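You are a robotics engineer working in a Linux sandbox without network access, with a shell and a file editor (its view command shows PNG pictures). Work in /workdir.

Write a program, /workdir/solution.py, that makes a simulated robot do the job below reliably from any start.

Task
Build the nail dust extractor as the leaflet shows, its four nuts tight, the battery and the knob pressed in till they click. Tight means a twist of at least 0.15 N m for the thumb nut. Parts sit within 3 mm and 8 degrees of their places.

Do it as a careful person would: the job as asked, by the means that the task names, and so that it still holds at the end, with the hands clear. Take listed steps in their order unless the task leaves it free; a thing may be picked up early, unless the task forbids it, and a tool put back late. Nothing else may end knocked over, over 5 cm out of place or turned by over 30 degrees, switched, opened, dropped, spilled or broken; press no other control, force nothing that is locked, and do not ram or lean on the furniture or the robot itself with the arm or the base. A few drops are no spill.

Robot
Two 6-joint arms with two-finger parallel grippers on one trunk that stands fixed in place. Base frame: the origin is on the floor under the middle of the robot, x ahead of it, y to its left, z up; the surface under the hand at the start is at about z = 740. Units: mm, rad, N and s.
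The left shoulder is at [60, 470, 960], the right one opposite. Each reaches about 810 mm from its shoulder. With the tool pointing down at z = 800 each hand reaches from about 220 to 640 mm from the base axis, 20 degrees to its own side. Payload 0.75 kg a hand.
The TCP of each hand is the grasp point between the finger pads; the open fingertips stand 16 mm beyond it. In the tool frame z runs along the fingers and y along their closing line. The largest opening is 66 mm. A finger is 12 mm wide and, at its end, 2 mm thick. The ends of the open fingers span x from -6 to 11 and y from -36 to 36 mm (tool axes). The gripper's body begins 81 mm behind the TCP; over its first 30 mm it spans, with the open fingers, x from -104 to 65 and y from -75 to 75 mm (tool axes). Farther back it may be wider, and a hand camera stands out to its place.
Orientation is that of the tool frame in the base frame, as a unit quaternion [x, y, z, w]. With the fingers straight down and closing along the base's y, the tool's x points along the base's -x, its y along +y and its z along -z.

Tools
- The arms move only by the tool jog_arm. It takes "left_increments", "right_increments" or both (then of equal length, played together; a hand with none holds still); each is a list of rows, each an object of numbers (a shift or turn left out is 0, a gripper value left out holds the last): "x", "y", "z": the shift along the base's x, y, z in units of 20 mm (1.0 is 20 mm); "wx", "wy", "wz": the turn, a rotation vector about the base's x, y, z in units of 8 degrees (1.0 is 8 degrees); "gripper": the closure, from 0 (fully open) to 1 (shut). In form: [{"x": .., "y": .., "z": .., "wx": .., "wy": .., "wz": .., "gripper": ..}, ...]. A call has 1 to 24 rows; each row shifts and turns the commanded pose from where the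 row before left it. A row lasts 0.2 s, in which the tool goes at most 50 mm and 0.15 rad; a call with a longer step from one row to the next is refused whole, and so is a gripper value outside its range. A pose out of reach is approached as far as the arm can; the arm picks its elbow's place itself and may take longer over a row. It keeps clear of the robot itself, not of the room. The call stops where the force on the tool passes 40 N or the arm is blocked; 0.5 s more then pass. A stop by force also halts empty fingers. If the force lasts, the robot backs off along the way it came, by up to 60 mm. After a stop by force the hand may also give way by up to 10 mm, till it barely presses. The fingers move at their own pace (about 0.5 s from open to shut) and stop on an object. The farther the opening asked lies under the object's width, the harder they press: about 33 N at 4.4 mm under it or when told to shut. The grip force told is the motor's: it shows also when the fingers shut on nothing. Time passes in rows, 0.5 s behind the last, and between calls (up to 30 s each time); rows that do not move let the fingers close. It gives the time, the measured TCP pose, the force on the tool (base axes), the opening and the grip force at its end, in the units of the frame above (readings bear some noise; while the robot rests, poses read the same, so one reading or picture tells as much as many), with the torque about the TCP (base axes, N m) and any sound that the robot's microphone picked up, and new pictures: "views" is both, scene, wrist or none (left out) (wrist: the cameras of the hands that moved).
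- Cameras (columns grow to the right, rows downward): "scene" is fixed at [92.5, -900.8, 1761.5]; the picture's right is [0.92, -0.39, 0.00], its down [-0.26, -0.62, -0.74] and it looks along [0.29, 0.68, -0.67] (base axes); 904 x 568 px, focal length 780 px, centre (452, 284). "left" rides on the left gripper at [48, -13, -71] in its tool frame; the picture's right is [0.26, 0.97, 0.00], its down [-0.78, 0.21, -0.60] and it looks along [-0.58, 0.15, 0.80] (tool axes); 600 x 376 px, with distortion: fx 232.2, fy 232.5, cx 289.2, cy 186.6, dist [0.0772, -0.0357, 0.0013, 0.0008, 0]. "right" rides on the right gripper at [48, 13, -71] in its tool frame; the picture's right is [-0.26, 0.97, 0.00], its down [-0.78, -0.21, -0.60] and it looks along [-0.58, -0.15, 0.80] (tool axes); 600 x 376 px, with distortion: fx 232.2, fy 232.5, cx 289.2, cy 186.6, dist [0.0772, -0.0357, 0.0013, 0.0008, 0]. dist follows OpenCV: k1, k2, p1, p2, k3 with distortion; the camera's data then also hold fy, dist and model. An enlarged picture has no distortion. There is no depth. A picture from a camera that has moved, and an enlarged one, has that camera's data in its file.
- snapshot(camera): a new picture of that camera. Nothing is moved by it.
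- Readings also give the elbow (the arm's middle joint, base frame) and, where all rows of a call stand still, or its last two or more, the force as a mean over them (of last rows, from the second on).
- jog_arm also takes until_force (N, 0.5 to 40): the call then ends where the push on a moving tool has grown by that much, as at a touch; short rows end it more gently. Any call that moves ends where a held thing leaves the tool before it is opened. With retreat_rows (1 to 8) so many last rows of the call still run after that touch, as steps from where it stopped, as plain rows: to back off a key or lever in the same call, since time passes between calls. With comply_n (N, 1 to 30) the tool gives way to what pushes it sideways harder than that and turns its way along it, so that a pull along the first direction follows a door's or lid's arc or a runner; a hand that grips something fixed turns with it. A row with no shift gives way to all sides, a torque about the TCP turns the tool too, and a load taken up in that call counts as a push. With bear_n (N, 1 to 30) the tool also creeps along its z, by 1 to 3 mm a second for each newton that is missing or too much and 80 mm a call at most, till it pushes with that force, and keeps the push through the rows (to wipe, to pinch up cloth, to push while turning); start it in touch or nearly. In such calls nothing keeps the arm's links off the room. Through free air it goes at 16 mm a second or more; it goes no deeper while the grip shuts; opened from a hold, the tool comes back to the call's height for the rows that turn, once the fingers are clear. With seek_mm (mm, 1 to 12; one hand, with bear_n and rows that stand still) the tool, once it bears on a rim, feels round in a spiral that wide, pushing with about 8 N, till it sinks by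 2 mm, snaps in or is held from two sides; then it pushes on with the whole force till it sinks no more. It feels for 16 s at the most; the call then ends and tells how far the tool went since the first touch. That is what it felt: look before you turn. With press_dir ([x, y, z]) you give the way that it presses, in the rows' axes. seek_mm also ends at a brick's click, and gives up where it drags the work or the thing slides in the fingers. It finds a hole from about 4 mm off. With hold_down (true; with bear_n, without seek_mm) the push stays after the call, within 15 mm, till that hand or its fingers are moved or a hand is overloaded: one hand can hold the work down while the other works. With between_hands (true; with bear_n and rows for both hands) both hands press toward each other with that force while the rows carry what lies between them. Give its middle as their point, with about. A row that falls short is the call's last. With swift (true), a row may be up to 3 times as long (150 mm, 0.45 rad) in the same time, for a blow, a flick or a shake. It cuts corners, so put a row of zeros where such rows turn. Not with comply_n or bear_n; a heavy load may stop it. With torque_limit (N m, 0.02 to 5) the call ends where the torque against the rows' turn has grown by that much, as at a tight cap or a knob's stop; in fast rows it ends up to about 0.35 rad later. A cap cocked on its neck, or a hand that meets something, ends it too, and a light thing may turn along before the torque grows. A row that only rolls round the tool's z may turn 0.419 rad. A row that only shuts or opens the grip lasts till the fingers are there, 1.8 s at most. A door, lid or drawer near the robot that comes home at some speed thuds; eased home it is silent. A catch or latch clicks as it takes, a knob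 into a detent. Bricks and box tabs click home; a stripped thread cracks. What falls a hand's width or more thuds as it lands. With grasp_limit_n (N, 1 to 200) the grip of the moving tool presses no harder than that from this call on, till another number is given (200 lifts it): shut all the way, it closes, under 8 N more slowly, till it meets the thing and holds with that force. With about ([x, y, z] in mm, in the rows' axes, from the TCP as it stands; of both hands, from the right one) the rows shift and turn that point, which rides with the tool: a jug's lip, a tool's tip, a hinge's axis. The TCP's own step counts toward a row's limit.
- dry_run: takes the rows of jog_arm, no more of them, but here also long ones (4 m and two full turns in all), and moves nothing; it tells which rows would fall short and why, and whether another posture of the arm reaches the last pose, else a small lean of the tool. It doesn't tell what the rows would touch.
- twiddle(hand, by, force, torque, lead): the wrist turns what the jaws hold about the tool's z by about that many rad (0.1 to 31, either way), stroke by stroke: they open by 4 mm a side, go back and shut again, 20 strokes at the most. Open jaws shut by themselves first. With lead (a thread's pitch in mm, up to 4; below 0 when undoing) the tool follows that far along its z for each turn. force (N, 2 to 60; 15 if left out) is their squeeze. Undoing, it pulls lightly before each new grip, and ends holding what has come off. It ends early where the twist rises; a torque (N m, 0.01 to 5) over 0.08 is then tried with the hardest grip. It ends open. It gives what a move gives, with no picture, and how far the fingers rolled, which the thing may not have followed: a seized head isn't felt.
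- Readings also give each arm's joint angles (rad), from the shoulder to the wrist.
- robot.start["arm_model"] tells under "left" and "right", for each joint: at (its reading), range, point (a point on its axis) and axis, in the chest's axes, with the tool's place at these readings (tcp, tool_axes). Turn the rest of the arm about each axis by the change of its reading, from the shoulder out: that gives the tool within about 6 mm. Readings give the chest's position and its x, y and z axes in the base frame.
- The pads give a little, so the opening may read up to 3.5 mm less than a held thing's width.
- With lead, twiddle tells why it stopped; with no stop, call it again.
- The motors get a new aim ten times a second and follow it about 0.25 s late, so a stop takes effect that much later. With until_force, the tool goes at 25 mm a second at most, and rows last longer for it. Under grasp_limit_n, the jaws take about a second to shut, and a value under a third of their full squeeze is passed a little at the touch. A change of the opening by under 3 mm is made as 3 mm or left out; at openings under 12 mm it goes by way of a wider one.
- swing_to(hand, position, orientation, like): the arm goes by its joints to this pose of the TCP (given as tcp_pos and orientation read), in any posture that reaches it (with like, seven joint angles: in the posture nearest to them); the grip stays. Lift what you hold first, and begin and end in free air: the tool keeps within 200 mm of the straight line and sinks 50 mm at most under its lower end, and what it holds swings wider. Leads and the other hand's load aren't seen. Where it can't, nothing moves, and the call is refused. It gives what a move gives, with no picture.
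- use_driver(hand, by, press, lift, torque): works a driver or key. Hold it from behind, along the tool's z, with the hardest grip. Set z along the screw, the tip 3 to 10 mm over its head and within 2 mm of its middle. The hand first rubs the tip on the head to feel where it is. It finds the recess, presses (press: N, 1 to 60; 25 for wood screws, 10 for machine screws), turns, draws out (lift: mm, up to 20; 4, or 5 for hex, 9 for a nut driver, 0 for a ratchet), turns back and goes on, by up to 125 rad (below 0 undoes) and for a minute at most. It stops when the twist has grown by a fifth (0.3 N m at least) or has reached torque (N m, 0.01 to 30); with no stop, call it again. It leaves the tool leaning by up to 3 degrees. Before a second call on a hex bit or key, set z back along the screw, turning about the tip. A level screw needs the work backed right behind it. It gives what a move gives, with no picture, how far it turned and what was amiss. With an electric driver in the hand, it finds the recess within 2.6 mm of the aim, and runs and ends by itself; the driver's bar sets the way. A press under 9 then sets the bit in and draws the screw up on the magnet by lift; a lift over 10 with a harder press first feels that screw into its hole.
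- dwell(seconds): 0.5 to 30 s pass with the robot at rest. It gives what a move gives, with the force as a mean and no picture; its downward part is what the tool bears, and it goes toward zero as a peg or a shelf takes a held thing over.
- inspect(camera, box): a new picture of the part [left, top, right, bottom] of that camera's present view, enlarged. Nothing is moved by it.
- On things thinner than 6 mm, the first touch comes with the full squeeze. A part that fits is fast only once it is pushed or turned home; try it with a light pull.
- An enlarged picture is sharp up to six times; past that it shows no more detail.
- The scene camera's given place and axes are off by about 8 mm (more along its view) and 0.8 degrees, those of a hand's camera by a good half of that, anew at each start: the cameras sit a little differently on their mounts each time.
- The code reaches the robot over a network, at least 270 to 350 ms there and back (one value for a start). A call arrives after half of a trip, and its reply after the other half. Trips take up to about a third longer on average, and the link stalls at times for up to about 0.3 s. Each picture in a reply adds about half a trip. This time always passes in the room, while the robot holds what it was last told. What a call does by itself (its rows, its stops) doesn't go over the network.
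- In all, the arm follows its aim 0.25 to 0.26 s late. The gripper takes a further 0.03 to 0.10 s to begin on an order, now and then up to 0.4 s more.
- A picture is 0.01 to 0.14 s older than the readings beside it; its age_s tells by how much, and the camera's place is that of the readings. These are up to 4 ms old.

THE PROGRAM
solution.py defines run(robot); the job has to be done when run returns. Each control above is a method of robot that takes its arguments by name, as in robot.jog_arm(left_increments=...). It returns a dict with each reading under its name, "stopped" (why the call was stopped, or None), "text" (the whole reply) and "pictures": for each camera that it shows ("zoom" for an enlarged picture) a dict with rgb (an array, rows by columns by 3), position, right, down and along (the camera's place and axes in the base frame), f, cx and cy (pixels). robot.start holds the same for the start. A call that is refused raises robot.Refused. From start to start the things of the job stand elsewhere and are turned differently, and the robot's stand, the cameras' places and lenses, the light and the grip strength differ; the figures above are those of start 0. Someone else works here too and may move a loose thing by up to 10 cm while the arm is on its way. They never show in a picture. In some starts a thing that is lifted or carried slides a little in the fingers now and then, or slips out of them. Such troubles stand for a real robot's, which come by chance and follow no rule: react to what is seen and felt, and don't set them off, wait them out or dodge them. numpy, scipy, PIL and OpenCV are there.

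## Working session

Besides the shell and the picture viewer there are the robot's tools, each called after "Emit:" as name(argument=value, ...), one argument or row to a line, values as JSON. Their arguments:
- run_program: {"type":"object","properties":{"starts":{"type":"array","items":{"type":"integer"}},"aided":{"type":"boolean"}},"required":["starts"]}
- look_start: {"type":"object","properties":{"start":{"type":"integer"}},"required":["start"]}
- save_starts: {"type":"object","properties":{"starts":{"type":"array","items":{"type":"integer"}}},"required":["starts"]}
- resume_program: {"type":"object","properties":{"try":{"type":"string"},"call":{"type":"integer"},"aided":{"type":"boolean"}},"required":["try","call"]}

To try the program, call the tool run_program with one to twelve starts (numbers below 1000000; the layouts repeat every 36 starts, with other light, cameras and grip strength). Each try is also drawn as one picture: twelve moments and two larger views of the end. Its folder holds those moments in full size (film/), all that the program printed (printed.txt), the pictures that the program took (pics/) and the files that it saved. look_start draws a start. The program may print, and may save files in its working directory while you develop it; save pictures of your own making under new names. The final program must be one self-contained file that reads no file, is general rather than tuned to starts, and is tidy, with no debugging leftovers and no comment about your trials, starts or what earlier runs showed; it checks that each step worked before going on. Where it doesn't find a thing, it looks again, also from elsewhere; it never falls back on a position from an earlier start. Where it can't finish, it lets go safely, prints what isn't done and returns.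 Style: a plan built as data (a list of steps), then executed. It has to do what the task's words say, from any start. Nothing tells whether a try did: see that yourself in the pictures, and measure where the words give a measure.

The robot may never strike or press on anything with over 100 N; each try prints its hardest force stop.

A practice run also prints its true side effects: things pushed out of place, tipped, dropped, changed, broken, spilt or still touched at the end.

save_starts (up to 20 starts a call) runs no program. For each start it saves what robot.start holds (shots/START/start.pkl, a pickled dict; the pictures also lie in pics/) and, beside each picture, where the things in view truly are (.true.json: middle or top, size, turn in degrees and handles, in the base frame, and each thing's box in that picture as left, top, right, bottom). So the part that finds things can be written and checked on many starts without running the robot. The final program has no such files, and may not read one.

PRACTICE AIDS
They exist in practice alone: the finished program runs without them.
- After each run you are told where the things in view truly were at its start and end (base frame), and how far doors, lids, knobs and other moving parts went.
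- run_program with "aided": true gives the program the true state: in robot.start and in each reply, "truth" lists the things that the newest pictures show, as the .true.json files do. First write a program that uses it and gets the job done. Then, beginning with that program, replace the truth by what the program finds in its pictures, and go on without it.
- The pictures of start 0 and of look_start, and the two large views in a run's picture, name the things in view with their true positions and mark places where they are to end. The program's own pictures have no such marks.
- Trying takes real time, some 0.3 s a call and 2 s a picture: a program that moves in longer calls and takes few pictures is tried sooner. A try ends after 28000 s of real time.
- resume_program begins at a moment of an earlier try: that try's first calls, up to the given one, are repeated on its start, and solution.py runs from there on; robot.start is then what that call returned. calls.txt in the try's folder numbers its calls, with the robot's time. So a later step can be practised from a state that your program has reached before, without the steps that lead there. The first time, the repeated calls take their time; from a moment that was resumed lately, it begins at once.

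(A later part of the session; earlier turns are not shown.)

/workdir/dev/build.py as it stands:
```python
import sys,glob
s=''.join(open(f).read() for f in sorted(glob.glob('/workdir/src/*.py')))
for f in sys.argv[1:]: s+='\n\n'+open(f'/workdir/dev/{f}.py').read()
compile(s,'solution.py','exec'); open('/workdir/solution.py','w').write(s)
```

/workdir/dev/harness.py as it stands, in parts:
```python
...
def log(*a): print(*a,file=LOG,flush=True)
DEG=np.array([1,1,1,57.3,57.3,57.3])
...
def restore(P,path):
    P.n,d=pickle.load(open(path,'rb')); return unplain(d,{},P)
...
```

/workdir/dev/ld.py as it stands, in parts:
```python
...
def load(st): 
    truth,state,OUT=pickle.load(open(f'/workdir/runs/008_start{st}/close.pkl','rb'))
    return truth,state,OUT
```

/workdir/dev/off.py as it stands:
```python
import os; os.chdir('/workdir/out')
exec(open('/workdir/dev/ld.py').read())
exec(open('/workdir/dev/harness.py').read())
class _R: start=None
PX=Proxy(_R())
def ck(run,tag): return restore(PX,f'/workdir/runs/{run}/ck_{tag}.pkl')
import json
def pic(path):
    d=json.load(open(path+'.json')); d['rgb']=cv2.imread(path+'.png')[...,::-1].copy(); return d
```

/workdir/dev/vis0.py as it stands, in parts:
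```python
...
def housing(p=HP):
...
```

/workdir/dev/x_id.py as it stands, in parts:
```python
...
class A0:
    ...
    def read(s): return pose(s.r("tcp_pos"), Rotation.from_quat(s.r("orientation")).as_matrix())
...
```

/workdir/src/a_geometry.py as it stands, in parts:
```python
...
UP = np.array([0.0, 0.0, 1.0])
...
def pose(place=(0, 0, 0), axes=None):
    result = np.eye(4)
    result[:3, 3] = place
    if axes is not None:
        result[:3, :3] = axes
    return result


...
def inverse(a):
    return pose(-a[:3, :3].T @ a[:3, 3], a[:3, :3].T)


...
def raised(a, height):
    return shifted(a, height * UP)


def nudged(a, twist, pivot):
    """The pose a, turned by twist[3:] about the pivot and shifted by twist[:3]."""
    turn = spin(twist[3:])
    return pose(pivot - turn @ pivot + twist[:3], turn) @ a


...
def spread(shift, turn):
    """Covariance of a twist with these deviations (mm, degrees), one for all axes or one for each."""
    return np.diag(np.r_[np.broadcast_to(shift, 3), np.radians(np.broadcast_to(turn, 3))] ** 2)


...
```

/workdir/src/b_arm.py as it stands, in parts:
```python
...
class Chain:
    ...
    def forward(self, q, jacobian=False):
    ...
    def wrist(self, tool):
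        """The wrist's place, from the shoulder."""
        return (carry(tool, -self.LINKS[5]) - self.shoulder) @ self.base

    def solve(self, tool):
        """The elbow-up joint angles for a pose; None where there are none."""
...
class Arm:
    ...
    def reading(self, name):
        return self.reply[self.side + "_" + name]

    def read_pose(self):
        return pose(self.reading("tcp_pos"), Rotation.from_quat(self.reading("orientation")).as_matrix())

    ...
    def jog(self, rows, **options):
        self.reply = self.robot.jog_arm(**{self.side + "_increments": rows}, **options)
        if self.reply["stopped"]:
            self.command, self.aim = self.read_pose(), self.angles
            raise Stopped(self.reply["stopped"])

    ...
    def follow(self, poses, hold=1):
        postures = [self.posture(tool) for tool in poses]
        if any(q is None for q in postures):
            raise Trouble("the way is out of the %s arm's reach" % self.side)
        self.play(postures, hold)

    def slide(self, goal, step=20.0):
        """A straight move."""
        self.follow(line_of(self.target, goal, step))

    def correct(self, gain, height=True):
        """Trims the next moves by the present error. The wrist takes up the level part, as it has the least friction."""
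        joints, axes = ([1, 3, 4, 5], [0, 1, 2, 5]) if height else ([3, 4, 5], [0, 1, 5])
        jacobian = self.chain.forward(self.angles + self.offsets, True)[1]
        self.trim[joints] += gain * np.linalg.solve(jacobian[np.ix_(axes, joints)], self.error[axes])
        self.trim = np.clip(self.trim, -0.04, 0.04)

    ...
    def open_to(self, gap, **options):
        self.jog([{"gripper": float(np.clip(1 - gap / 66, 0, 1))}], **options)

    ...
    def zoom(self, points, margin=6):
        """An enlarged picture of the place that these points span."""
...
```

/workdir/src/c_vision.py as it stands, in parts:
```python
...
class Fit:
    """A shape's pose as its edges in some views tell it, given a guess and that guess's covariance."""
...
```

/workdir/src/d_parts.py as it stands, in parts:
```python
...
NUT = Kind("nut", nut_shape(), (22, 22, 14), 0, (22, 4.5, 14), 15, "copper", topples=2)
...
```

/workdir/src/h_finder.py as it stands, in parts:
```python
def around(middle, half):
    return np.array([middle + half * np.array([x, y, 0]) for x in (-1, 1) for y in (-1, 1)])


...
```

```bash
cd /workdir && cut -c1-190 runs/022_start15/log.txt
```

```text
[-0.12, -0.01, 0.02] -0.0225163079028067
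[-0.1, 0.0, 0.04] -0.041675178181716344
[-0.07, -0.02, 0.02] -0.022124418146430062
time: 1280.5
left_tcp_pos: [387.0, 276.0, 840.0]
left_orientation: [0.268, 0.963, 0.025, 0.002]
left_ft_force: [-0.5, 0.7, -0.6]
left_mean force: [-0.6, 0.67, -0.55]
left_ft_torque: [-0.07, -0.02, 0.02]
left_finger_gap: 34.5
left_grasp_force: 0.1
left_joint angles: [0.56, 0.311, 0.0, 1.937, -0.061, 0.906, 0.056]
left_elbow: [186.2, 391.0, 1226.9]
right_tcp_pos: [303.2, -429.2, 1021.8]
right_orientation: [0.035, 0.999, -0.005, -0.025]
right_ft_force: [-0.8, -0.2, -0.7]
right_mean force: [-0.01, -0.05, -0.15]
right_ft_torque: [-0.03, -0.02, 0.05]
right_finger_gap: 41.2
right_grasp_force: 0.0
right_joint angles: [0.166, -0.328, 0.0, 2.039, 0.0, 1.482, 0.234]
right_elbow: [20.0, -476.8, 1262.8]
chest position: [-0.0, -0.0, 959.9]
chest axes: [[1.0, 0.0, 0.0], [0.0, 1.0, 0.0], [0.0, 0.0, 1.0]]
   back 755 z 5.94 err [-1.9 -0.3  1.   0.3 -0.  -0.3] F [-0.1  0.   4.5] tq 0.01 lag5 -6 gap 34.5 0.0
   NUT q0.73 [-0.5 -0.2  5.4]
   shut 757 z 5.44 err [-1.6 -1.2  1.5  0.2 -0.2 -0.1] F [-1.3  2.2  5.1] tq 0.01 lag5 -10 gap 20.5 13.1
   turn 2.8 759 z 5.70 err [ 0.4  1.7  0.8  0.4 -0.3 -0.2] F [  9.8  -8.5 -10.5] tq 0.02 lag5 6 gap 20.5 13.4
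   back 762 z 6.14 err [-0.2 -0.3  0.4  0.2 -0.2 -0.1] F [0.7 0.2 4.2] tq 0.03 lag5 -1 gap 34.5 0.0
   NUT q0.71 [-0.4  0.   5. ]
   shut 764 z 5.86 err [-0.7 -0.6  0.7  0.5 -0.2 -0.1] F [ 2.1 -2.   5.5] tq -0.01 lag5 -7 gap 21.2 13.3
   turn 5.6 766 z 5.81 err [-0.4  0.5  0.4  0.5 -0.4  0.2] F [ 9.7 -5.9 -6.3] tq 0.05 lag5 -5 gap 21.2 13.3
   back 769 z 6.48 err [-1.2  0.9 -0.3  0.6 -0.3  0.1] F [1.1 0.1 4.5] tq 0.06 lag5 -10 gap 34.0 0.1
   NUT q0.74 [-0.4  0.2  4.9]
   shut 771 z 5.38 err [-0.7 -0.3  0.8  0.6 -0.4 -0.1] F [-0.5  0.9  5.2] tq 0.05 lag5 -8 gap 20.7 13.3
   turn 8.4 773 z 5.13 err [-0.4 -0.   0.7  0.6 -0.5  0.2] F [10.8 -7.6 -8.4] tq 0.05 lag5 -14 gap 20.5 14.6
   back 776 z 4.66 err [-0.3 -1.   1.2  0.3 -0.5 -0.3] F [-0.2 -0.6  3.9] tq 0.05 lag5 -6 gap 34.5 0.1
   NUT q0.73 [-0.4  0.1  4.2]
   shut 778 z 4.57 err [-0.2 -0.5  1.3  0.4 -0.5 -0.3] F [-4.2  2.1  0.7] tq -0.01 lag5 -6 gap 21.2 13.2
   turn 11.2 780 z 5.23 err [-0.7 -0.5  0.2  0.6 -0.7  0.2] F [ 7.9 -5.3 -5.7] tq 0.01 lag5 -11 gap 20.5 13.9
   back 783 z 4.97 err [-0.1  0.7  0.5  0.5 -0.5  0.1] F [ 1.1 -1.9  4.7] tq 0.03 lag5 -5 gap 34.5 0.0
   NUT q0.72 [-0.6  0.3  4.3]
   shut 785 z 4.28 err [ 0.1 -0.1  1.2  0.6 -0.5  0.1] F [ 1.5 -1.3  8.1] tq 0.09 lag5 -10 gap 21.4 13.1
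   turn 14.0 787 z 4.32 err [-0.7 -0.2  0.8  0.4 -0.8 -0. ] F [10.2 -5.9 -8.4] tq 0.03 lag5 -6 gap 21.2 13.7
   back 790 z 2.58 err [ 0.9 -0.5  2.5  0.6 -0.5 -0. ] F [-1.1  0.5  3.7] tq -0.00 lag5 -10 gap 34.3 0.0
   NUT q0.73 [-0.7  0.4  3.7]
   shut 792 z 2.36 err [ 0.7  0.1  2.8  0.5 -0.3 -0.2] F [-3.   2.   3.5] tq -0.02 lag5 -2 gap 20.5 13.9
   turn 16.8 794 z 3.00 err [-1.  -0.8  1.8  0.4 -0.4 -0.1] F [  7.1  -3.3 -12.5] tq 0.01 lag5 -2 gap 20.5 14.1
   back 797 z 5.28 err [-0.1  0.5 -0.5  0.7 -0.2  0.2] F [0.1 0.5 3.1] tq 0.02 lag5 -12 gap 34.5 0.1
   NUT q0.72 [-0.6  0.4  3.5]
   shut 799 z 4.98 err [-0.1 -0.4 -0.2  0.7 -0.4 -0. ] F [-0.3  0.9  5.6] tq 0.01 lag5 -11 gap 21.2 13.8
   turn 19.6 801 z 4.60 err [-0.5  0.2 -0.2  0.3 -0.5  0.1] F [ 4.5 -3.9 -5.1] tq 0.00 lag5 -3 gap 21.2 13.1
   back 804 z 3.05 err [-0.3 -0.1  1.4  0.4 -0.1 -0.3] F [ 1.2 -0.6  3.8] tq -0.01 lag5 -1 gap 34.0 0.1
   NUT q0.70 [-0.8  0.5  2.9]
   shut 806 z 2.36 err [-0.  -0.5  2.   0.6 -0.2 -0.3] F [-0.8  0.3  4.9] tq 0.02 lag5 -5 gap 20.7 13.9
   turn 22.4 808 z 2.99 err [-0.6 -0.2  1.1  0.3 -0.3 -0.2] F [ 9.8 -6.  -7.1] tq -0.09 lag5 5 gap 20.5 12.9
   back 811 z 2.65 err [ 0.7  0.5  1.4  0.3 -0.4  0.2] F [0.2 0.  4.1] tq 0.04 lag5 -4 gap 33.6 0.1
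   NUT q0.73 [-0.7  0.3  2.9]
   shut 813 z 2.26 err [ 0.7  0.4  1.8  0.3 -0.5  0.1] F [-2.2  1.   4.6] tq 0.01 lag5 -4 gap 21.2 13.3
   turn 25.2 815 z 2.79 err [-0.   0.2  0.9  0.4 -0.3  0.2] F [  5.8  -5.2 -10.1] tq 0.03 lag5 -5 gap 20.5 14.5
   back 818 z 2.94 err [ 0.1 -0.1  0.8  0.4  0.  -0. ] F [ 1.  -1.2  3.8] tq 0.01 lag5 -3 gap 34.5 0.0
   NUT q0.72 [-0.8  0.4  2.2]
   shut 820 z 2.54 err [-0.1 -0.6  1.1  0.5  0.1 -0. ] F [ 1.8 -1.1  7.9] tq 0.03 lag5 -6 gap 21.2 13.1
   turn 28.0 822 z 2.71 err [-0.5  0.   0.6  0.6 -0.3  0. ] F [ 8.9 -5.8 -6. ] tq 0.04 lag5 -7 gap 21.2 13.6
   back 825 z 4.64 err [-0.5  0.  -1.3  0.4  0.   0.2] F [ 1.  -0.7  4.3] tq 0.02 lag5 -8 gap 34.3 0.0
   NUT q0.70 [-0.9  0.5  1.8]
   shut 827 z 4.34 err [-0.7 -1.  -1.   0.4  0.   0.1] F [-0.7  1.   7.5] tq 0.01 lag5 -8 gap 20.5 13.2
   turn 30.8 829 z 3.81 err [-0.1  0.4 -0.8  0.6 -0.3 -0.2] F [ 5.2 -4.2 -6.4] tq -0.09 lag5 -3 gap 20.5 13.5
   back 832 z 1.25 err [-0.   0.1  1.7  0.5 -0.1 -0.3] F [ 1.2 -1.8  4. ] tq 0.04 lag5 -3 gap 34.5 0.1
   NUT q0.72 [-0.6  0.4  1.6]
   shut 834 z 0.76 err [-0.1 -0.6  2.2  0.6 -0.2 -0.3] F [-2.  -0.2  4.4] tq 0.02 lag5 -7 gap 21.2 13.2
   turn 33.6 836 z 2.11 err [-0.5 -0.1  0.5  0.5 -0.5  0.2] F [ 6.5 -4.  -9.1] tq 0.03 lag5 -9 gap 20.5 14.0
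   back 839 z 2.14 err [-0.7  0.7  0.5  0.4  0.   0.2] F [ 1.9 -0.7  3.4] tq -0.01 lag5 -5 gap 34.5 0.1
   NUT q0.74 [-0.7  0.4  1.3]
   shut 841 z 1.34 err [-0.2 -0.4  1.3  0.3 -0.1  0.2] F [-2.1  1.5  5.2] tq 0.09 lag5 -7 gap 21.4 14.1
CK near call 841 t 1487.5
   turn 33.8 842 z 1.50 err [-0.2 -0.4  1.1  0.1  0.  -0.2] F [-5.6  3.4 -0.5] tq -0.09 lag5 8 gap 21.4 13.2
   turn 34.0 843 z 1.59 err [-0.2 -0.6  1.   0.3 -0.1 -0.1] F [-6.1  3.8  1.8] tq -0.09 lag5 2 gap 21.2 13.2
   turn 34.2 844 z 1.57 err [ 0.  -0.3  1.   0.1 -0.1 -0. ] F [1.3 0.4 3. ] tq -0.07 lag5 5 gap 21.2 13.7
   turn 34.4 845 z 1.48 err [-0.1 -0.5  1.   0.4 -0.1  0.3] F [ 6.7 -3.9  1.1] tq -0.06 lag5 -7 gap 21.2 13.5
   turn 34.6 846 z 1.46 err [-0.3 -0.4  1.   0.3  0.1  0.1] F [ 9.1 -5.5 -6.4] tq -0.05 lag5 1 gap 21.2 13.2
   turn 34.8 847 z 1.56 err [-0.5 -0.5  0.9  0.3 -0.  -0. ] F [10.8 -6.7 -6.7] tq -0.07 lag5 1 gap 21.2 13.4
   turn 35.0 848 z 1.78 err [-0.1 -0.4  0.7  0.4 -0.3  0.3] F [10.2 -5.7 -8.1] tq 0.04 lag5 -10 gap 21.2 13.6
   turn 35.2 849 z 1.78 err [-0.1 -0.5  0.6  0.4 -0.3  0.5] F [11.2 -6.6 -8.4] tq 0.05 lag5 -12 gap 21.2 13.7
   turn 35.4 850 z 1.70 err [-0.3 -0.6  0.7  0.5 -0.3 -0. ] F [ 8.4 -3.6 -7.4] tq 0.01 lag5 -7 gap 21.2 13.7
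   turn 35.6 851 z 2.13 err [-0.2 -0.6  0.2  0.7 -0.2  0.5] F [11.6 -6.2 -6.8] tq 0.03 lag5 -19 gap 21.2 13.3
   turn 35.8 852 z 2.25 err [-0.2 -0.7  0.1  0.6 -0.3  0.3] F [ 9.8 -6.6 -7.7] tq 0.01 lag5 -16 gap 21.2 13.0
   turn 36.0 853 z 1.86 err [-0.4 -0.6  0.5  0.4 -0.5  0.2] F [ 9.2 -4.8 -7. ] tq 0.03 lag5 -11 gap 21.2 13.2
   turn 36.2 854 z 1.99 err [-0.6 -0.4  0.3  0.5 -0.4  0.3] F [10.4 -6.2 -6.2] tq 0.07 lag5 -16 gap 21.2 13.2
   turn 36.4 855 z 2.21 err [-0.7 -0.2  0.1  0.5 -0.5  0. ] F [ 5.9 -3.4 -7.5] tq 0.03 lag5 -9 gap 21.2 13.4
   back 858 z 2.44 err [ 0.3 -0.4 -0.2  0.3 -0.1 -0.2] F [ 0.8 -0.4  4.2] tq -0.02 lag5 -3 gap 34.0 0.1
   NUT q0.72 [-0.8  0.5  0.9]
   shut 860 z 1.84 err [ 0.3  0.   0.4  0.4  0.  -0.2] F [-3.8  2.3  1.1] tq -0.00 lag5 -1 gap 20.7 13.6
   turn 36.6 861 z 1.59 err [ 0.2 -0.3  0.6  0.2  0.2  0.1] F [-7.6  5.4  1.5] tq -0.08 lag5 7 gap 20.7 14.0
   turn 36.8 862 z 1.49 err [ 0.1 -0.3  0.7  0.3 -0.1  0.3] F [-4.8  3.6  4.3] tq -0.06 lag5 -1 gap 20.7 13.1
   turn 37.0 863 z 1.57 err [-0.5 -0.3  0.6  0.2 -0.   0.2] F [1.4 0.4 7.4] tq -0.07 lag5 2 gap 20.7 12.5
   turn 37.2 864 z 1.46 err [-0.3 -0.4  0.7  0.4  0.2  0.3] F [ 4.5 -1.8 -0.7] tq -0.09 lag5 -1 gap 20.5 14.8
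   turn 37.4 865 z 1.46 err [-0.1 -0.2  0.7  0.4  0.2  0.3] F [ 10.5  -5.3 -10.1] tq -0.00 lag5 -1 gap 20.5 14.9
   turn 37.6 866 z 1.58 err [-0.2 -0.2  0.5  0.7  0.2  0.6] F [ 7.6 -4.  -8.8] tq 0.01 lag5 -11 gap 20.5 15.0
   turn 37.8 867 z 1.67 err [-0.4 -0.3  0.4  0.6  0.1  0.7] F [ 7.4 -4.1 -9.6] tq 0.00 lag5 -13 gap 20.5 14.9
   turn 38.0 868 z 1.80 err [-0.3 -0.3  0.3  0.7 -0.1  0.2] F [ 9.7 -5.7 -8.3] tq -0.00 lag5 -9 gap 20.5 14.4
   turn 38.2 869 z 1.62 err [-0.3 -0.2  0.4  0.6 -0.3 -0. ] F [11.1 -4.9 -7.4] tq 0.02 lag5 -7 gap 20.5 14.3
   turn 38.4 870 z 1.83 err [-0.4 -0.1  0.2  0.6 -0.3  0. ] F [ 9.4 -5.  -5.3] tq -0.06 lag5 -8 gap 20.5 15.0
   turn 38.6 871 z 1.66 err [-0.5 -0.1  0.3  0.6 -0.5  0.2] F [ 9.5 -5.1 -4.6] tq -0.07 lag5 -12 gap 20.5 14.9
   turn 38.8 872 z 1.57 err [-0.4 -0.1  0.4  0.6 -0.5 -0.3] F [ 7.7 -4.6 -5.1] tq -0.09 lag5 -2 gap 20.5 14.6
   turn 39.0 873 z 1.67 err [-0.4 -0.5  0.3  0.6 -0.1 -0.2] F [ 8.5 -5.  -3.1] tq -0.10 lag5 -1 gap 21.2 16.5
   turn 39.2 874 z 2.11 err [ 0.1  0.4 -0.2  0.6 -0.3  0.4] F [10.1 -6.1 -6.2] tq 0.02 lag5 -12 gap 20.9 16.3
   back 877 z 0.32 err [ 0.8 -0.4  1.6  0.3  0.1  0.2] F [ 1.3 -0.4  4.1] tq -0.01 lag5 -3 gap 33.8 0.1
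   NUT q0.71 [-0.7  0.5  0.4]
   shut 879 z 0.03 err [ 0.2 -0.5  1.9  0.4  0.2  0.2] F [-5.1  2.5  4. ] tq -0.02 lag5 -6 gap 20.9 13.2
   turn 39.4 880 z -0.02 err [ 0.8 -0.2  1.9  0.2  0.3  0.1] F [-8.7  5.2  1.4] tq -0.13 lag5 8 gap 21.2 13.9
   turn 39.6 881 z 0.07 err [ 0.3 -0.4  1.8  0.3  0.4  0.2] F [-7.4  5.6  0.6] tq -0.02 lag5 3 gap 20.5 14.3
   turn 39.8 882 z 0.19 err [ 0.3 -0.7  1.6  0.4  0.  -0.3] F [-4.8  5.5 -0.3] tq -0.15 lag5 4 gap 20.7 15.8
   turn 40.0 883 z -0.03 err [-0.1 -0.6  1.8  0.4 -0.   0.1] F [ 4.5 -1.2  0. ] tq -0.11 lag5 -2 gap 21.2 16.5
   turn 40.2 884 z 0.37 err [-0.4 -0.4  1.4  0.4  0.1  0.3] F [ 8.3 -3.7 -5.4] tq -0.04 lag5 -5 gap 20.7 15.0
   turn 40.4 885 z 0.76 err [-0.5 -0.5  1.   0.5  0.2 -0.4] F [ 9.7 -5.8 -6.6] tq -0.20 lag5 7 gap 20.7 15.4
   turn 40.6 886 z 1.18 err [-0.5 -0.5  0.6  0.5  0.  -0.1] F [ 8.2 -3.8 -6.7] tq -0.11 lag5 -1 gap 21.2 16.1
   turn 40.8 887 z 1.40 err [-0.6 -0.1  0.3  0.7  0.   0.6] F [ 9.3 -5.3 -5.1] tq 0.03 lag5 -18 gap 20.7 15.3
   turn 41.0 888 z 1.64 err [-1.1  0.9  0.   1.  -0.1 -0.2] F [ 9.1 -5.3 -7.3] tq -0.14 lag5 -10 gap 20.5 14.5
   turn 41.2 889 z 1.76 err [-1.2  2.9 -0.1  1.1  0.2  0.1] F [ 9.2 -7.1 -9.6] tq -0.11 lag5 -9 gap 20.9 15.4
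   turn 41.4 890 z 1.97 err [-0.3  5.2 -0.3  1.1  0.3  0.3] F [ 10.5 -10.8  -7.4] tq -0.02 lag5 -6 gap 20.5 14.4
   turn 41.6 891 z 2.11 err [ 0.9  5.5 -0.5  1.3  0.1  0.6] F [  9.6 -11.4  -6.8] tq 0.05 lag5 -14 gap 20.5 14.0
   turn 41.8 892 z 2.14 err [ 1.4  4.8 -0.6  1.2 -0.2 -0. ] F [ 2.2 -9.  -4.3] tq 0.03 lag5 -6 gap 20.0 13.1
   turn 42.0 893 z 2.17 err [ 3.6  5.5 -0.6  1.2 -0.6  0.2] F [ 4.3 -9.5 -3.1] tq -0.10 lag5 -9 gap 18.6 15.5
   back 896 z 0.04 err [0.1 0.7 1.5 0.5 0.1 0.2] F [-0.5  0.8  2.8] tq -0.01 lag5 -8 gap 33.8 0.0
   NUT q0.74 [-0.9  1.3  0.6]
   shut 898 z -0.78 err [ 0.6 -1.   2.3  0.3 -0.   0.1] F [-4.3  2.9  6.9] tq -0.04 lag5 -5 gap 20.7 13.5
   turn 42.2 899 z -0.90 err [ 0.3 -1.4  2.4  0.2  0.1 -0.4] F [-2.6  2.4  1.8] tq -0.14 lag5 6 gap 21.2 14.7
   turn 42.4 900 z -0.72 err [ 0.5 -1.3  2.2  0.1 -0.1  0. ] F [-7.6  6.  -0.6] tq -0.03 lag5 -1 gap 21.2 14.1
   turn 42.6 901 z -0.54 err [ 0.6 -1.4  2.   0.  -0.2 -0. ] F [-1.2  1.4  2. ] tq -0.12 lag5 1 gap 20.5 12.4
   turn 42.8 902 z -0.63 err [-0.3 -1.3  2.1  0.3 -0.1 -0.2] F [ 7.2 -2.5  0.7] tq -0.14 lag5 -2 gap 21.2 14.2
   turn 43.0 903 z -0.24 err [-0.1 -1.6  1.7  0.4  0.2 -0.1] F [ 9.1 -4.5 -6.7] tq -0.09 lag5 -3 gap 21.2 13.9
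   turn 43.2 904 z 0.16 err [-0.3 -1.4  1.3  0.4  0.1  0.4] F [ 8.6 -3.5 -6.7] tq 0.00 lag5 -14 gap 20.5 12.6
   turn 43.4 905 z 0.65 err [-0.2 -1.4  0.8  0.3 -0.  -0.3] F [ 7.2 -3.  -6.1] tq -0.16 lag5 1 gap 20.9 13.7
   turn 43.6 906 z 1.20 err [-0.6 -0.9  0.3  0.7  0.  -0.1] F [ 8.4 -3.4 -5.7] tq 0.03 lag5 -11 gap 21.2 14.1
   turn 43.8 907 z 1.39 err [-0.5 -0.7  0.1  0.6  0.1  0.4] F [ 9.7 -3.7 -6. ] tq 0.00 lag5 -15 gap 20.7 13.1
   turn 44.0 908 z 1.91 err [-0.4 -0.4 -0.4  0.6 -0.  -0.2] F [ 9.3 -5.5 -5.4] tq -0.13 lag5 -4 gap 20.9 13.9
   turn 44.2 909 z 1.73 err [-0.6  0.2 -0.2  0.6 -0.   0. ] F [ 8.7 -5.1 -2.7] tq -0.11 lag5 -8 gap 21.2 14.6
   turn 44.4 910 z 2.16 err [-0.2  0.4 -0.7  0.6 -0.1  0.3] F [ 7.5 -6.1 -5.5] tq 0.06 lag5 -14 gap 20.7 12.4
   turn 44.6 911 z 2.17 err [ 0.3  0.8 -0.7  0.7  0.1 -0.6] F [ 7.3 -6.6 -3.1] tq -0.16 lag5 6 gap 20.7 13.3
   turn 44.8 912 z 2.23 err [ 1.7  2.5 -0.7  0.9 -0.2 -0.2] F [ 4.9 -7.5 -3.4] tq -0.10 lag5 -5 gap 21.2 14.2
   back 915 z 0.53 err [-0.2 -0.2  1.   0.4  0.2 -0.2] F [ 2.  -1.3  3.8] tq 0.04 lag5 -5 gap 34.0 0.0
   NUT q0.72 [-0.7  1.3  0.8]
   shut 917 z -0.46 err [ 0.1 -1.3  2.   0.4 -0.1 -0.2] F [-2.5  0.7  5.7] tq 0.01 lag5 -10 gap 20.5 13.8
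   turn 45.0 918 z -0.40 err [ 0.8 -1.1  1.9  0.2  0.1 -0.3] F [-8.3  5.4  3.3] tq -0.14 lag5 7 gap 21.2 15.8
   turn 45.2 919 z -0.51 err [ 0.9 -1.2  2.   0.3 -0.1  0.5] F [-5.9  4.8  1.6] tq -0.01 lag5 -8 gap 21.2 16.0
   turn 45.4 920 z -0.13 err [ 0.8 -1.4  1.6  0.1 -0.2  0.1] F [-3.8  3.1  2.1] tq -0.11 lag5 -1 gap 20.5 14.0
   turn 45.6 921 z -0.23 err [-0.2 -1.5  1.7  0.4 -0.  -0.2] F [ 6.2 -1.5 -1.7] tq -0.14 lag5 -1 gap 20.9 15.8
   turn 45.8 922 z -0.24 err [-0.4 -1.4  1.7  0.4  0.2  0.2] F [ 8.9 -4.3 -7.6] tq -0.08 lag5 -5 gap 21.2 16.0
   turn 46.0 923 z 0.46 err [-0.3 -1.2  1.   0.4  0.1  0.5] F [ 5.3 -1.6 -9.2] tq 0.03 lag5 -11 gap 20.5 14.0
   turn 46.2 924 z 0.78 err [-0.6 -1.   0.7  0.7  0.1 -0.2] F [ 8.2 -2.7 -8.3] tq -0.06 lag5 -5 gap 20.9 15.6
   turn 46.4 925 z 1.08 err [-0.5 -1.1  0.4  0.5  0.1  0.3] F [10.8 -4.2 -5.8] tq -0.03 lag5 -10 gap 21.2 15.6
   turn 46.6 926 z 1.29 err [-0.7 -0.6  0.2  0.5  0.   0.4] F [ 9.8 -4.  -4.4] tq 0.05 lag5 -12 gap 20.7 14.8
   turn 46.8 927 z 1.83 err [-0.9  1.  -0.3  0.9  0.2 -0.1] F [11.8 -6.7 -5.3] tq -0.13 lag5 -5 gap 20.7 14.2
   turn 47.0 928 z 1.89 err [-0.5  2.9 -0.4  1.1 -0.   0.1] F [10.5 -8.3 -7.8] tq -0.04 lag5 -13 gap 20.9 15.0
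   turn 47.2 929 z 1.78 err [ 1.   4.8 -0.3  0.9 -0.  -0. ] F [  8.8 -11.   -8.1] tq -0.03 lag5 1 gap 20.0 12.7
   turn 47.4 930 z 1.71 err [ 1.9  5.1 -0.2  1.  -0.1  0.5] F [ 7.4 -9.6 -5.6] tq 0.05 lag5 -8 gap 20.5 13.5
   turn 47.6 931 z 1.84 err [ 3.5  4.8 -0.3  1.  -0.3  0.5] F [  6.  -10.6  -4.3] tq 0.05 lag5 -11 gap 19.1 12.6
   back 934 z -0.37 err [ 0.9 -0.5  1.9  0.4  0.2  0.3] F [0.7 0.3 4.1] tq -0.01 lag5 -10 gap 34.3 0.1
   NUT q0.73 [-0.8  1.5  0.8]
   shut 936 z -0.66 err [ 0.9 -1.   2.2  0.6  0.1  0.3] F [-2.7  1.8  5.7] tq 0.11 lag5 -15 gap 20.5 14.4
   turn 47.8 937 z -0.60 err [ 0.7 -1.2  2.1  0.3  0.2 -0.3] F [-6.5  5.   0.7] tq -0.10 lag5 4 gap 20.9 15.6
   turn 48.0 938 z -0.83 err [ 0.9 -1.2  2.3  0.1  0.  -0.1] F [-1.9  4.1  2. ] tq -0.10 lag5 3 gap 21.2 16.0
   turn 48.2 939 z -0.44 err [ 0.5 -1.7  1.9  0.2  0.1  0.6] F [-5.1  4.5  1.9] tq 0.04 lag5 -12 gap 20.5 14.2
   turn 48.4 940 z -0.44 err [ 0.1 -1.6  1.9  0.3  0.1 -0.5] F [ 7.  -1.4 -0.2] tq -0.19 lag5 6 gap 20.7 15.4
   turn 48.6 941 z -0.15 err [ 0.1 -1.6  1.7  0.3  0.2  0.2] F [ 4.6 -1.7 -8.9] tq 0.02 lag5 -5 gap 21.2 15.9
   turn 48.8 942 z 0.83 err [-0.2 -1.4  0.7  0.3  0.3  0.3] F [ 9.1 -3.5 -6.4] tq -0.03 lag5 -5 gap 20.7 13.6
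   turn 49.0 943 z 0.96 err [-0.1 -1.5  0.5  0.5  0.3 -0. ] F [ 9.4 -2.7 -4.5] tq -0.08 lag5 -5 gap 20.7 14.2
   turn 49.2 944 z 1.39 err [-0.7 -1.2  0.1  0.7  0.2 -0.1] F [ 8.9 -3.7 -4.3] tq -0.01 lag5 -9 gap 21.2 16.5
   turn 49.4 945 z 2.08 err [-0.6 -0.7 -0.6  0.7  0.5  0.4] F [11.5 -4.4 -6.6] tq 0.06 lag5 -12 gap 20.7 15.1
   turn 49.6 946 z 2.03 err [-0.8  0.3 -0.5  0.9  0.3 -0.4] F [10.1 -5.5 -4.5] tq -0.15 lag5 -4 gap 20.5 14.4
   turn 49.8 947 z 2.15 err [-0.6  2.5 -0.7  1.   0.3 -0.1] F [10.5 -7.4 -5.9] tq -0.07 lag5 -6 gap 21.2 15.9
   turn 50.0 948 z 2.28 err [ 0.7  4.8 -0.8  1.   0.2 -0.2] F [ 8.6 -8.4 -6.4] tq -0.05 lag5 2 gap 20.0 12.9
   turn 50.2 949 z 2.13 err [ 2.3  6.7 -0.6  1.3  0.  -0.2] F [ 2.8 -9.2 -5.7] tq -0.05 lag5 -0 gap 18.9 14.3
   turn 50.4 950 z 2.76 err [ 4.2  7.  -1.3  1.1 -0.4  0.3] F [-0.9 -6.7 -3.3] tq -0.07 lag5 -7 gap 16.1 13.6
   back 953 z 0.72 err [ 0.7  0.9  0.8  0.4  0.4 -0. ] F [-1.   0.6  3.4] tq 0.03 lag5 -2 gap 34.3 0.1
   NUT q0.73 [0.3 2.7 1. ]
   shut 955 z -0.08 err [ 1.4 -0.8  1.6  0.3  0.1  0.2] F [ 1.8 -0.6  7.3] tq 0.03 lag5 -9 gap 20.5 13.5
   turn 50.6 956 z -0.44 err [ 0.7 -1.9  1.9  0.   0.4 -0.2] F [-5.   4.3  3.7] tq -0.17 lag5 6 gap 20.9 15.1
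   turn 50.8 957 z -0.15 err [ 1.  -2.1  1.7 -0.   0.2  0.4] F [-9.1  6.6  2.1] tq -0.02 lag5 -4 gap 21.2 15.4
   turn 51.0 958 z -0.38 err [-0.7 -3.   1.9  0.   0.6  0.6] F [1.8 2.6 2.7] tq 0.12 lag5 -10 gap 20.7 13.7
   turn 51.2 959 z -0.68 err [ 0.  -3.   2.2  0.   0.3 -0.3] F [ 4.6 -0.2 -2. ] tq -0.17 lag5 4 gap 20.7 14.4
   turn 51.4 960 z -0.49 err [-0.4 -3.   2.  -0.   0.5 -0.3] F [ 8.8 -2.1 -8.1] tq -0.14 lag5 7 gap 21.2 14.7
   turn 51.6 961 z 0.43 err [-0.5 -2.9  1.1  0.3  0.3  0.2] F [ 8.9 -3.3 -5.9] tq 0.01 lag5 -9 gap 20.9 15.1
   turn 51.8 962 z 0.64 err [-1.  -2.7  0.9  0.4  0.4 -0.3] F [ 9.4 -1.6 -4.5] tq -0.06 lag5 -3 gap 20.5 13.0
   turn 52.0 963 z 1.36 err [-1.3 -2.8  0.1  0.5  0.4 -0.1] F [11.5 -3.7 -6.8] tq -0.05 lag5 -10 gap 20.9 14.9
   turn 52.2 964 z 1.77 err [-1.4 -2.3 -0.3  0.5  0.4 -0.4] F [10.2 -2.9 -7. ] tq -0.02 lag5 -2 gap 21.2 15.7
   turn 52.4 965 z 1.99 err [-1.5 -1.4 -0.5  0.5  0.3 -0.2] F [10.5 -2.5 -6.1] tq -0.04 lag5 -5 gap 20.5 13.3
   turn 52.6 966 z 2.23 err [-1.6  0.2 -0.7  0.9  0.5 -0.4] F [ 9.9 -4.9 -5.8] tq -0.09 lag5 -4 gap 20.7 14.6
   turn 52.8 967 z 2.27 err [-0.5  2.5 -0.8  1.1  0.5  0.3] F [ 9.8 -7.9 -5.3] tq 0.05 lag5 -15 gap 20.7 14.1
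   turn 53.0 968 z 2.30 err [ 1.   4.1 -0.8  1.1  0.3 -0.4] F [ 6.6 -9.2 -5.4] tq -0.08 lag5 0 gap 20.0 14.1
   turn 53.2 969 z 2.04 err [ 3.5  5.5 -0.5  1.1 -0.1  0.6] F [  4.2 -10.1  -2.9] tq 0.03 lag5 -16 gap 17.7 13.2
   back 972 z 1.41 err [ 0.9  0.   0.1  0.5  0.7 -0.3] F [ 1.  -0.7  4.1] tq -0.02 lag5 1 gap 33.8 0.0
   NUT q0.71 [0.4 2.9 0.7]
   shut 974 z 0.61 err [ 1.4 -0.9  0.9  0.4  0.5 -0.2] F [-1.4  0.7  6.4] tq 0.02 lag5 -2 gap 20.9 13.9
   turn 53.4 975 z 0.08 err [ 1.5 -1.4  1.4  0.2  0.4 -0.3] F [-11.2   7.9   3.8] tq -0.15 lag5 8 gap 20.5 14.8
   turn 53.6 976 z -0.06 err [ 0.2 -2.3  1.6  0.   0.5 -0.3] F [-9.3  7.9  2.3] tq -0.10 lag5 10 gap 21.2 16.4
   turn 53.8 977 z -0.19 err [-0.3 -2.7  1.7 -0.2  0.5  0.3] F [-4.   4.6  2.1] tq -0.04 lag5 3 gap 20.9 16.2
   turn 54.0 978 z -0.49 err [-0.8 -3.1  2.   0.2  0.8  0.3] F [ 0.4  3.4 -5.5] tq -0.04 lag5 -2 gap 20.5 14.9
   turn 54.2 979 z -0.49 err [-0.9 -3.   2.   0.1  0.7 -0.1] F [ 7.4 -0.3 -7.3] tq -0.03 lag5 4 gap 20.9 16.1
   turn 54.4 980 z 0.12 err [-1.1 -2.9  1.4  0.3  0.7  0.3] F [ 8.8 -2.3 -7.5] tq 0.02 lag5 -7 gap 21.2 14.3
   turn 54.6 981 z 0.72 err [-1.3 -2.8  0.8  0.3  0.8  0.3] F [10.5 -2.9 -5.7] tq -0.05 lag5 -5 gap 20.5 14.7
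   turn 54.8 982 z 1.04 err [-1.5 -2.5  0.5  0.4  0.8 -0.2] F [10.3 -2.9 -5.4] tq -0.04 lag5 1 gap 20.9 16.1
   turn 55.0 983 z 1.16 err [-1.7 -1.4  0.3  0.5  0.6  0.2] F [ 9.7 -1.4 -6.7] tq -0.02 lag5 -7 gap 21.2 14.6
   turn 55.2 984 z 1.49 err [-1.8 -1.   0.   0.6  0.7  0.2] F [11.  -4.8 -7.1] tq 0.01 lag5 -8 gap 20.5 14.8
   turn 55.4 985 z 1.62 err [-1.4 -0.2 -0.1  0.9  0.7 -0.4] F [ 9.1 -3.9 -6.2] tq -0.08 lag5 -0 gap 20.7 15.5
   turn 55.6 986 z 1.75 err [-0.5  2.2 -0.2  0.9  0.7 -0. ] F [ 9.1 -8.4 -5.2] tq -0.04 lag5 -2 gap 20.7 15.4
   turn 55.8 987 z 1.59 err [ 1.   4.1 -0.1  1.   0.4 -0.1] F [ 5.7 -8.2 -5.3] tq -0.07 lag5 0 gap 20.0 12.8
   turn 56.0 988 z 1.63 err [ 3.3  5.3 -0.1  1.1 -0.   0.2] F [ 0.9 -7.9 -4.9] tq -0.10 lag5 -4 gap 18.2 13.7
   open 990 z 1.80 err [ 0.6  1.  -0.3  0.9  0.3  0.1] F [ 3.3 -2.9 -2.9] tq -0.09 lag5 -10 gap 34.0 0.1
   NUT q0.74 [0.6 2.3 0.5]
```

```bash
cd /workdir && cat > dev/x_t6.py <<'E'
def tq(arm): return np.array(arm.reading('ft_torque'))@arm.read_pose()[:3,2]
def st(arm,tag,ref,n=1):
    T=arm.tool; t=[tq(arm)]
    for i in range(n-1): arm.jog([{}]); t.append(tq(arm))
    log('  ',tag,PX.n,'z %.2f'%(T[2,3]-ref),'err',arm.error*DEG,'tq %.2f'%np.mean(t),np.round(np.array(t)*100),'lag5 %.0f'%(1000*(arm.chain.solve(arm.command)-arm.angles)[5]),'gap',arm.gap,arm.reading('grasp_force')); return np.mean(t)
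def nut_z(w,arm,seat,z):
    v=arm.zoom(around(seat[:3,3]+8*UP,20))
    f=Fit([v],NUT.shape,raised(seat,z),spread([1,1,2],.3),Fit.WIDE,stride=2)
    log('   NUT q%.2f'%f.quality,(inverse(seat)@f.pose)[:3,3].round(2)); return f.pose[2,3]-seat[2,3]
def main(P):
    w=restore(P,'/workdir/runs/022_start15/ck_near.pkl'); b=w.bench; arm=b.arms[0]
    base,z,total=pickle.load(open('/workdir/runs/022_start15/near.pkl','rb'))
    seat=b.housing@pose((-52.5,52.5,78)); axis=seat[:3,3]; ref=base[2,3]-5.4
    def at(a,z): return nudged(base,np.r_[0,0,z-5.4+1.5,0,0,a],axis)
    arm.open_to(0,grasp_limit_n=200); st(arm,'shut',ref,3)
    arm.follow([at(x,1) for x in np.linspace(1.2,-1.6,22)],2); a=-1.6; total+=2.8; st(arm,'turn %.1f'%total,ref,3)
    for k in range(3):
        arm.open_to(34)
        arm.follow([at(x,4) for x in np.linspace(a,1.2,22)]+[at(1.2,2.5),at(1.2,1)]); arm.correct(.6); st(arm,'back',ref)
        nut_z(w,arm,seat,.5); arm.open_to(0); st(arm,'shut',ref,3); high=0
        for a in np.arange(1.1,-1.61,-.1):
            total+=.1; arm.follow([at(a,.8)],1); t=st(arm,'turn %.1f'%total,ref,3)
            high+=abs(t)>.2
            if abs(t)>.6 or high>7: break
        if high: break
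    arm.open_to(34); st(arm,'open',ref); nut_z(w,arm,seat,0); arm.slide(raised(arm.target,40),8)
E
python dev/build.py harness x_t6
```

```text
(no output)
```

Emit:
resume_program(
  try="022_start15",
  call=841,
)

```text
start 15: the program ran to its end; ended at 1604 s after 101 calls; force stops 0; side effects: none; picture: runs/023_start15/film.png
truly, at the start (base frame, mm): extractor housing middle [460.0, 200.0, 784.0], turned -90.0 degrees; fan damper middle [270.0, 570.0, 745.0], turned 122.0 degrees; frame spacer middle [277.0, 527.0, 745.0], turned 1.0 degrees; fan damper middle [327.0, 329.0, 745.0], turned 92.0 degrees; frame spacer middle [289.0, 129.0, 745.0], turned -135.0 degrees; fan damper middle [288.0, 697.0, 745.0], turned 179.0 degrees; frame spacer middle [350.0, 470.0, 753.0], turned 80.0 degrees; fan damper middle [301.0, 663.0, 745.0], turned 18.0 degrees; frame spacer middle [291.0, 330.0, 745.0], turned -67.0 degrees; extractor fan middle [482.0, 638.0, 760.0], turned 137.0 degrees; filter frame middle [547.0, 407.0, 759.0], turned -125.0 degrees; filter cassette middle [546.0, -139.0, 758.0], turned -90.0 degrees; filter cassette middle [529.0, -312.0, 750.0], turned 113.0 degrees; extractor grille middle [497.0, -1.0, 763.0], turned 92.0 degrees; wrist rest middle [313.0, -147.0, 763.0], turned 80.0 degrees; thumb nut middle [282.0, 53.0, 747.0], turned 87.0 degrees
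truly, at the end (base frame, mm): extractor housing middle [459.0, 200.0, 784.0], turned -90.0 degrees; extractor fan middle [434.0, 226.0, 770.0], turned 90.0 degrees; filter frame middle [434.0, 225.0, 804.0], turned -90.0 degrees; filter cassette middle [434.0, 252.0, 805.0], turned 90.0 degrees; filter cassette middle [434.0, 199.0, 805.0], turned -90.0 degrees; extractor grille middle [434.0, 226.0, 823.0], turned 90.0 degrees; wrist rest middle [313.0, -147.0, 763.0], turned 80.0 degrees; thumb nut middle [381.0, 279.0, 825.0], turned 64.0 degrees; thumb nut middle [375.0, -31.0, 755.0], turned 163.0 degrees; thumb nut middle [282.0, 295.0, 747.0], turned -176.0 degrees; thumb nut middle [305.0, 189.0, 747.0], turned 177.0 degrees; battery pack middle [444.0, -139.0, 769.0], turned -90.0 degrees; speed knob middle [281.0, -29.0, 748.0], turned 58.0 degrees; fan board middle [450.0, 485.0, 745.0], turned -90.0 degrees; grille board middle [450.0, -85.0, 748.0], turned -90.0 degrees; dust extractor leaflet middle [789.0, 219.0, 873.0], turned -94.0 degrees
```

```bash
cd /workdir && cut -c1-150 runs/023_start15/log.txt
```

```text
   shut 844 z 1.34 err [-0.2 -0.5  1.3  0.3 -0.1  0.1] tq 0.02 [ 4. -0.  3.] lag5 -5 gap 20.9 28.9
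   turn 36.4 848 z 1.50 err [-0.1  0.3  0.9  0.5 -0.4  0. ] tq 0.03 [ 3. -1.  5.] lag5 -9 gap 20.9 28.7
   back 851 z 2.74 err [ 0.2 -0.9 -0.2  0.3 -0.1 -0. ] tq -0.00 [-0.] lag5 -7 gap 33.8 0.0
   NUT q0.72 [-1.1  0.   1.1]
   shut 855 z 2.44 err [ 0.1 -0.6  0.2  0.4 -0.1 -0.2] tq -0.02 [-1. -0. -3.] lag5 -5 gap 20.2 29.5
   turn 36.5 858 z 2.42 err [ 0.1 -0.5 -0.   0.3  0.1  0.1] tq -0.07 [-9. -5. -7.] lag5 2 gap 20.2 30.3
   turn 36.6 861 z 2.32 err [ 0.1 -0.7  0.1  0.4 -0.1  0.3] tq -0.03 [ 0. -3. -5.] lag5 -7 gap 20.2 30.0
   turn 36.7 864 z 2.19 err [-0.1 -0.7  0.1  0.2  0.  -0. ] tq -0.06 [-7. -9. -3.] lag5 6 gap 20.2 30.5
   turn 36.8 867 z 2.01 err [ 0.  -0.6  0.4  0.4 -0.2  0.4] tq 0.02 [1. 1. 4.] lag5 -8 gap 20.0 29.9
   turn 36.9 870 z 2.00 err [-0.4 -0.6  0.4  0.3 -0.1  0.1] tq -0.04 [-5. -4. -3.] lag5 -0 gap 20.0 30.3
   turn 37.0 873 z 1.99 err [-0.1 -0.4  0.3  0.2 -0.2  0.3] tq -0.05 [-3. -6. -7.] lag5 -4 gap 20.0 30.3
   turn 37.1 876 z 1.88 err [-0.1 -0.5  0.4  0.4 -0.1  0.5] tq 0.01 [-1.  0.  3.] lag5 -9 gap 20.0 30.3
   turn 37.2 879 z 1.89 err [-0.4 -0.4  0.4  0.5 -0.1  0.1] tq -0.06 [-8. -4. -6.] lag5 -4 gap 20.0 29.6
   turn 37.3 882 z 1.79 err [-0.1 -0.4  0.5  0.5 -0.1  0.1] tq 0.00 [-1.  1. -1.] lag5 -5 gap 20.0 30.3
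   turn 37.4 885 z 1.86 err [-0.  -0.3  0.4  0.2 -0.   0.3] tq -0.01 [-7. -1.  4.] lag5 1 gap 20.0 29.4
   turn 37.5 888 z 1.97 err [-0.1 -0.3  0.3  0.4 -0.   0.4] tq 0.02 [2. 5. 0.] lag5 -6 gap 20.0 30.3
   turn 37.6 891 z 1.98 err [ 0.1 -0.1  0.2  0.5 -0.2  0.1] tq -0.01 [-1.  0. -2.] lag5 -4 gap 20.0 30.3
   turn 37.7 894 z 1.97 err [ 0.  -0.1  0.4  0.4  0.1  0.1] tq -0.04 [-1. -4. -6.] lag5 0 gap 20.0 29.9
   turn 37.8 897 z 1.88 err [ 0.  -0.   0.3  0.5 -0.1  0.1] tq -0.00 [-1.  1. -1.] lag5 -3 gap 20.0 29.9
   turn 37.9 900 z 2.19 err [ 0.3 -0.   0.1  0.6 -0.1  0.3] tq -0.00 [-0. -2.  2.] lag5 -9 gap 20.0 30.1
   turn 38.0 903 z 2.20 err [ 0.2 -0.   0.1  0.6 -0.  -0.1] tq -0.09 [-14.  -9.  -5.] lag5 -1 gap 20.0 30.4
   turn 38.1 906 z 2.30 err [ 0.5  0.1 -0.1  0.7 -0.2  0.2] tq 0.01 [-0. -0.  4.] lag5 -10 gap 20.0 30.0
   turn 38.2 909 z 2.10 err [ 0.5  0.2  0.1  0.4 -0.2 -0.2] tq -0.11 [-10. -12. -11.] lag5 3 gap 20.0 30.4
   turn 38.3 912 z 2.12 err [ 0.4  0.2 -0.   0.6 -0.3  0.4] tq -0.03 [-8. -3.  1.] lag5 -11 gap 20.0 29.8
   turn 38.4 915 z 2.23 err [ 0.4  0.2 -0.   0.6 -0.4  0.1] tq -0.05 [-9. -1. -5.] lag5 -7 gap 20.0 30.2
   turn 38.5 918 z 2.54 err [ 0.4  0.3 -0.3  0.7 -0.4 -0. ] tq -0.04 [-12.  -4.   2.] lag5 -7 gap 20.0 29.5
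   turn 38.6 921 z 2.56 err [ 0.4  0.4  0.1  0.7 -0.6  0.1] tq -0.08 [-13.  -5.  -4.] lag5 -12 gap 20.0 29.5
   turn 38.7 924 z 2.16 err [ 0.3  0.4  0.1  0.6 -0.4 -0.6] tq -0.18 [-23. -18. -13.] lag5 4 gap 20.2 30.3
   turn 38.8 927 z 2.28 err [ 0.4  0.4 -0.1  0.7 -0.5 -0.3] tq -0.11 [-16. -10.  -7.] lag5 -4 gap 20.2 30.4
   turn 38.9 930 z 2.28 err [ 0.3  0.3  0.1  0.6 -0.3 -0.7] tq -0.16 [-19. -13. -14.] lag5 7 gap 20.2 29.7
   turn 39.0 933 z 2.20 err [ 0.4  0.3  0.1  0.7 -0.5 -0.6] tq -0.24 [-29. -23. -21.] lag5 2 gap 20.2 30.5
   turn 39.1 936 z 2.40 err [ 0.3  0.6 -0.1  0.6 -0.4 -0.5] tq -0.22 [-26. -20. -20.] lag5 3 gap 20.2 30.4
   turn 39.2 939 z 2.43 err [ 0.3  0.5 -0.4  0.7 -0.5 -0.9] tq -0.30 [-37. -30. -25.] lag5 6 gap 20.5 30.3
   open 940 z 2.62 err [ 0.1 -0.4 -0.3  0.6 -0.4  0. ] tq -0.07 [-7.] lag5 -10 gap 34.5 0.0
   NUT q0.74 [-1.3 -0.2  0.6]
```

```bash
cd /workdir && cat > dev/k3.py <<'E'
exec(open('/workdir/dev/off.py').read())
w=ck('021_start15','touch'); b=w.bench
R=[]
for r in ('014','019','020','021','022','023'):
    try: R+=pickle.load(open(f'/workdir/runs/{r}_start15/rec.pkl','rb'))
    except Exception as e: print(r,e)
print(len(R))
np.set_printoptions(precision=2)
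for arm in b.arms:
    X=[];Y=[];G=[]
    for side,qc,q,wr,way,aim in R:
        if side!=arm.side or qc is None: continue
        J=arm.chain.forward(q,True)[1].copy(); J[:3]/=1000
        X.append(qc-q); Y.append(-J.T@wr); G.append(np.hypot(*arm.chain.wrist(arm.chain.forward(q))[:2]))
    X,Y,G=np.array(X),np.array(Y),np.array(G)
    for j in range(6):
        A=np.c_[Y[:,j],np.ones(len(X)),G/500]
        c=np.linalg.lstsq(A,X[:,j],rcond=None)[0]; res=X[:,j]-A@c
        A2=np.c_[X[:,j],np.ones(len(X)),G/500]; c2=np.linalg.lstsq(A2,Y[:,j],rcond=None)[0]
        print(arm.side,j,'K(lag~tau) %.1f'%(1/c[0]),'K(tau~lag) %.1f'%c2[0],'off',c[1:]*1000,'res mrad %.1f'%(res.std()*1000),'tau sd %.2f'%Y[:,j].std(),'range',np.percentile(Y[:,j],[1,99]))
E
python dev/k3.py
```

```text
014 [Errno 2] No such file or directory: '/workdir/runs/014_start15/rec.pkl'
715
left 0 K(lag~tau) 236.9 K(tau~lag) 76.7 off [ 3.26 -7.76] res mrad 3.2 tau sd 0.52 range [-1.15  1.85]
left 1 K(lag~tau) 96.7 K(tau~lag) 56.5 off [-33.81   3.43] res mrad 13.0 tau sd 1.53 range [-2.75  3.6 ]
left 2 K(lag~tau) 944.1 K(tau~lag) 50.8 off [-17.32  24.58] res mrad 7.1 tau sd 1.63 range [-3.76  3.94]
left 3 K(lag~tau) 67.3 K(tau~lag) 19.1 off [-2.3  2.7] res mrad 4.8 tau sd 0.21 range [-0.46  0.74]
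left 4 K(lag~tau) 171.5 K(tau~lag) 34.6 off [ 22.35 -24.18] res mrad 12.2 tau sd 1.11 range [-2.53  2.39]
left 5 K(lag~tau) 23.2 K(tau~lag) 2.6 off [ 3.85 -7.94] res mrad 6.6 tau sd 0.06 range [-0.08  0.18]
right 0 K(lag~tau) 705.9 K(tau~lag) 55.6 off [-0.66  1.3 ] res mrad 1.6 tau sd 0.34 range [-0.42  1.12]
right 1 K(lag~tau) 223.2 K(tau~lag) 102.0 off [-35.35  19.75] res mrad 8.8 tau sd 1.80 range [-3.53  3.05]
right 2 K(lag~tau) 639.7 K(tau~lag) 87.3 off [ 10.06 -15.84] res mrad 8.2 tau sd 2.23 range [-4.95  3.15]
right 3 K(lag~tau) -505.7 K(tau~lag) -4.6 off [-13.47  10.15] res mrad 2.8 tau sd 0.14 range [-0.24  0.3 ]
right 4 K(lag~tau) 932.3 K(tau~lag) 45.0 off [-2.38  2.47] res mrad 6.2 tau sd 1.46 range [-4.08  2.05]
right 5 K(lag~tau) -69.6 K(tau~lag) -0.5 off [11.35 -9.18] res mrad 3.9 tau sd 0.02 range [-0.05  0.05]
```

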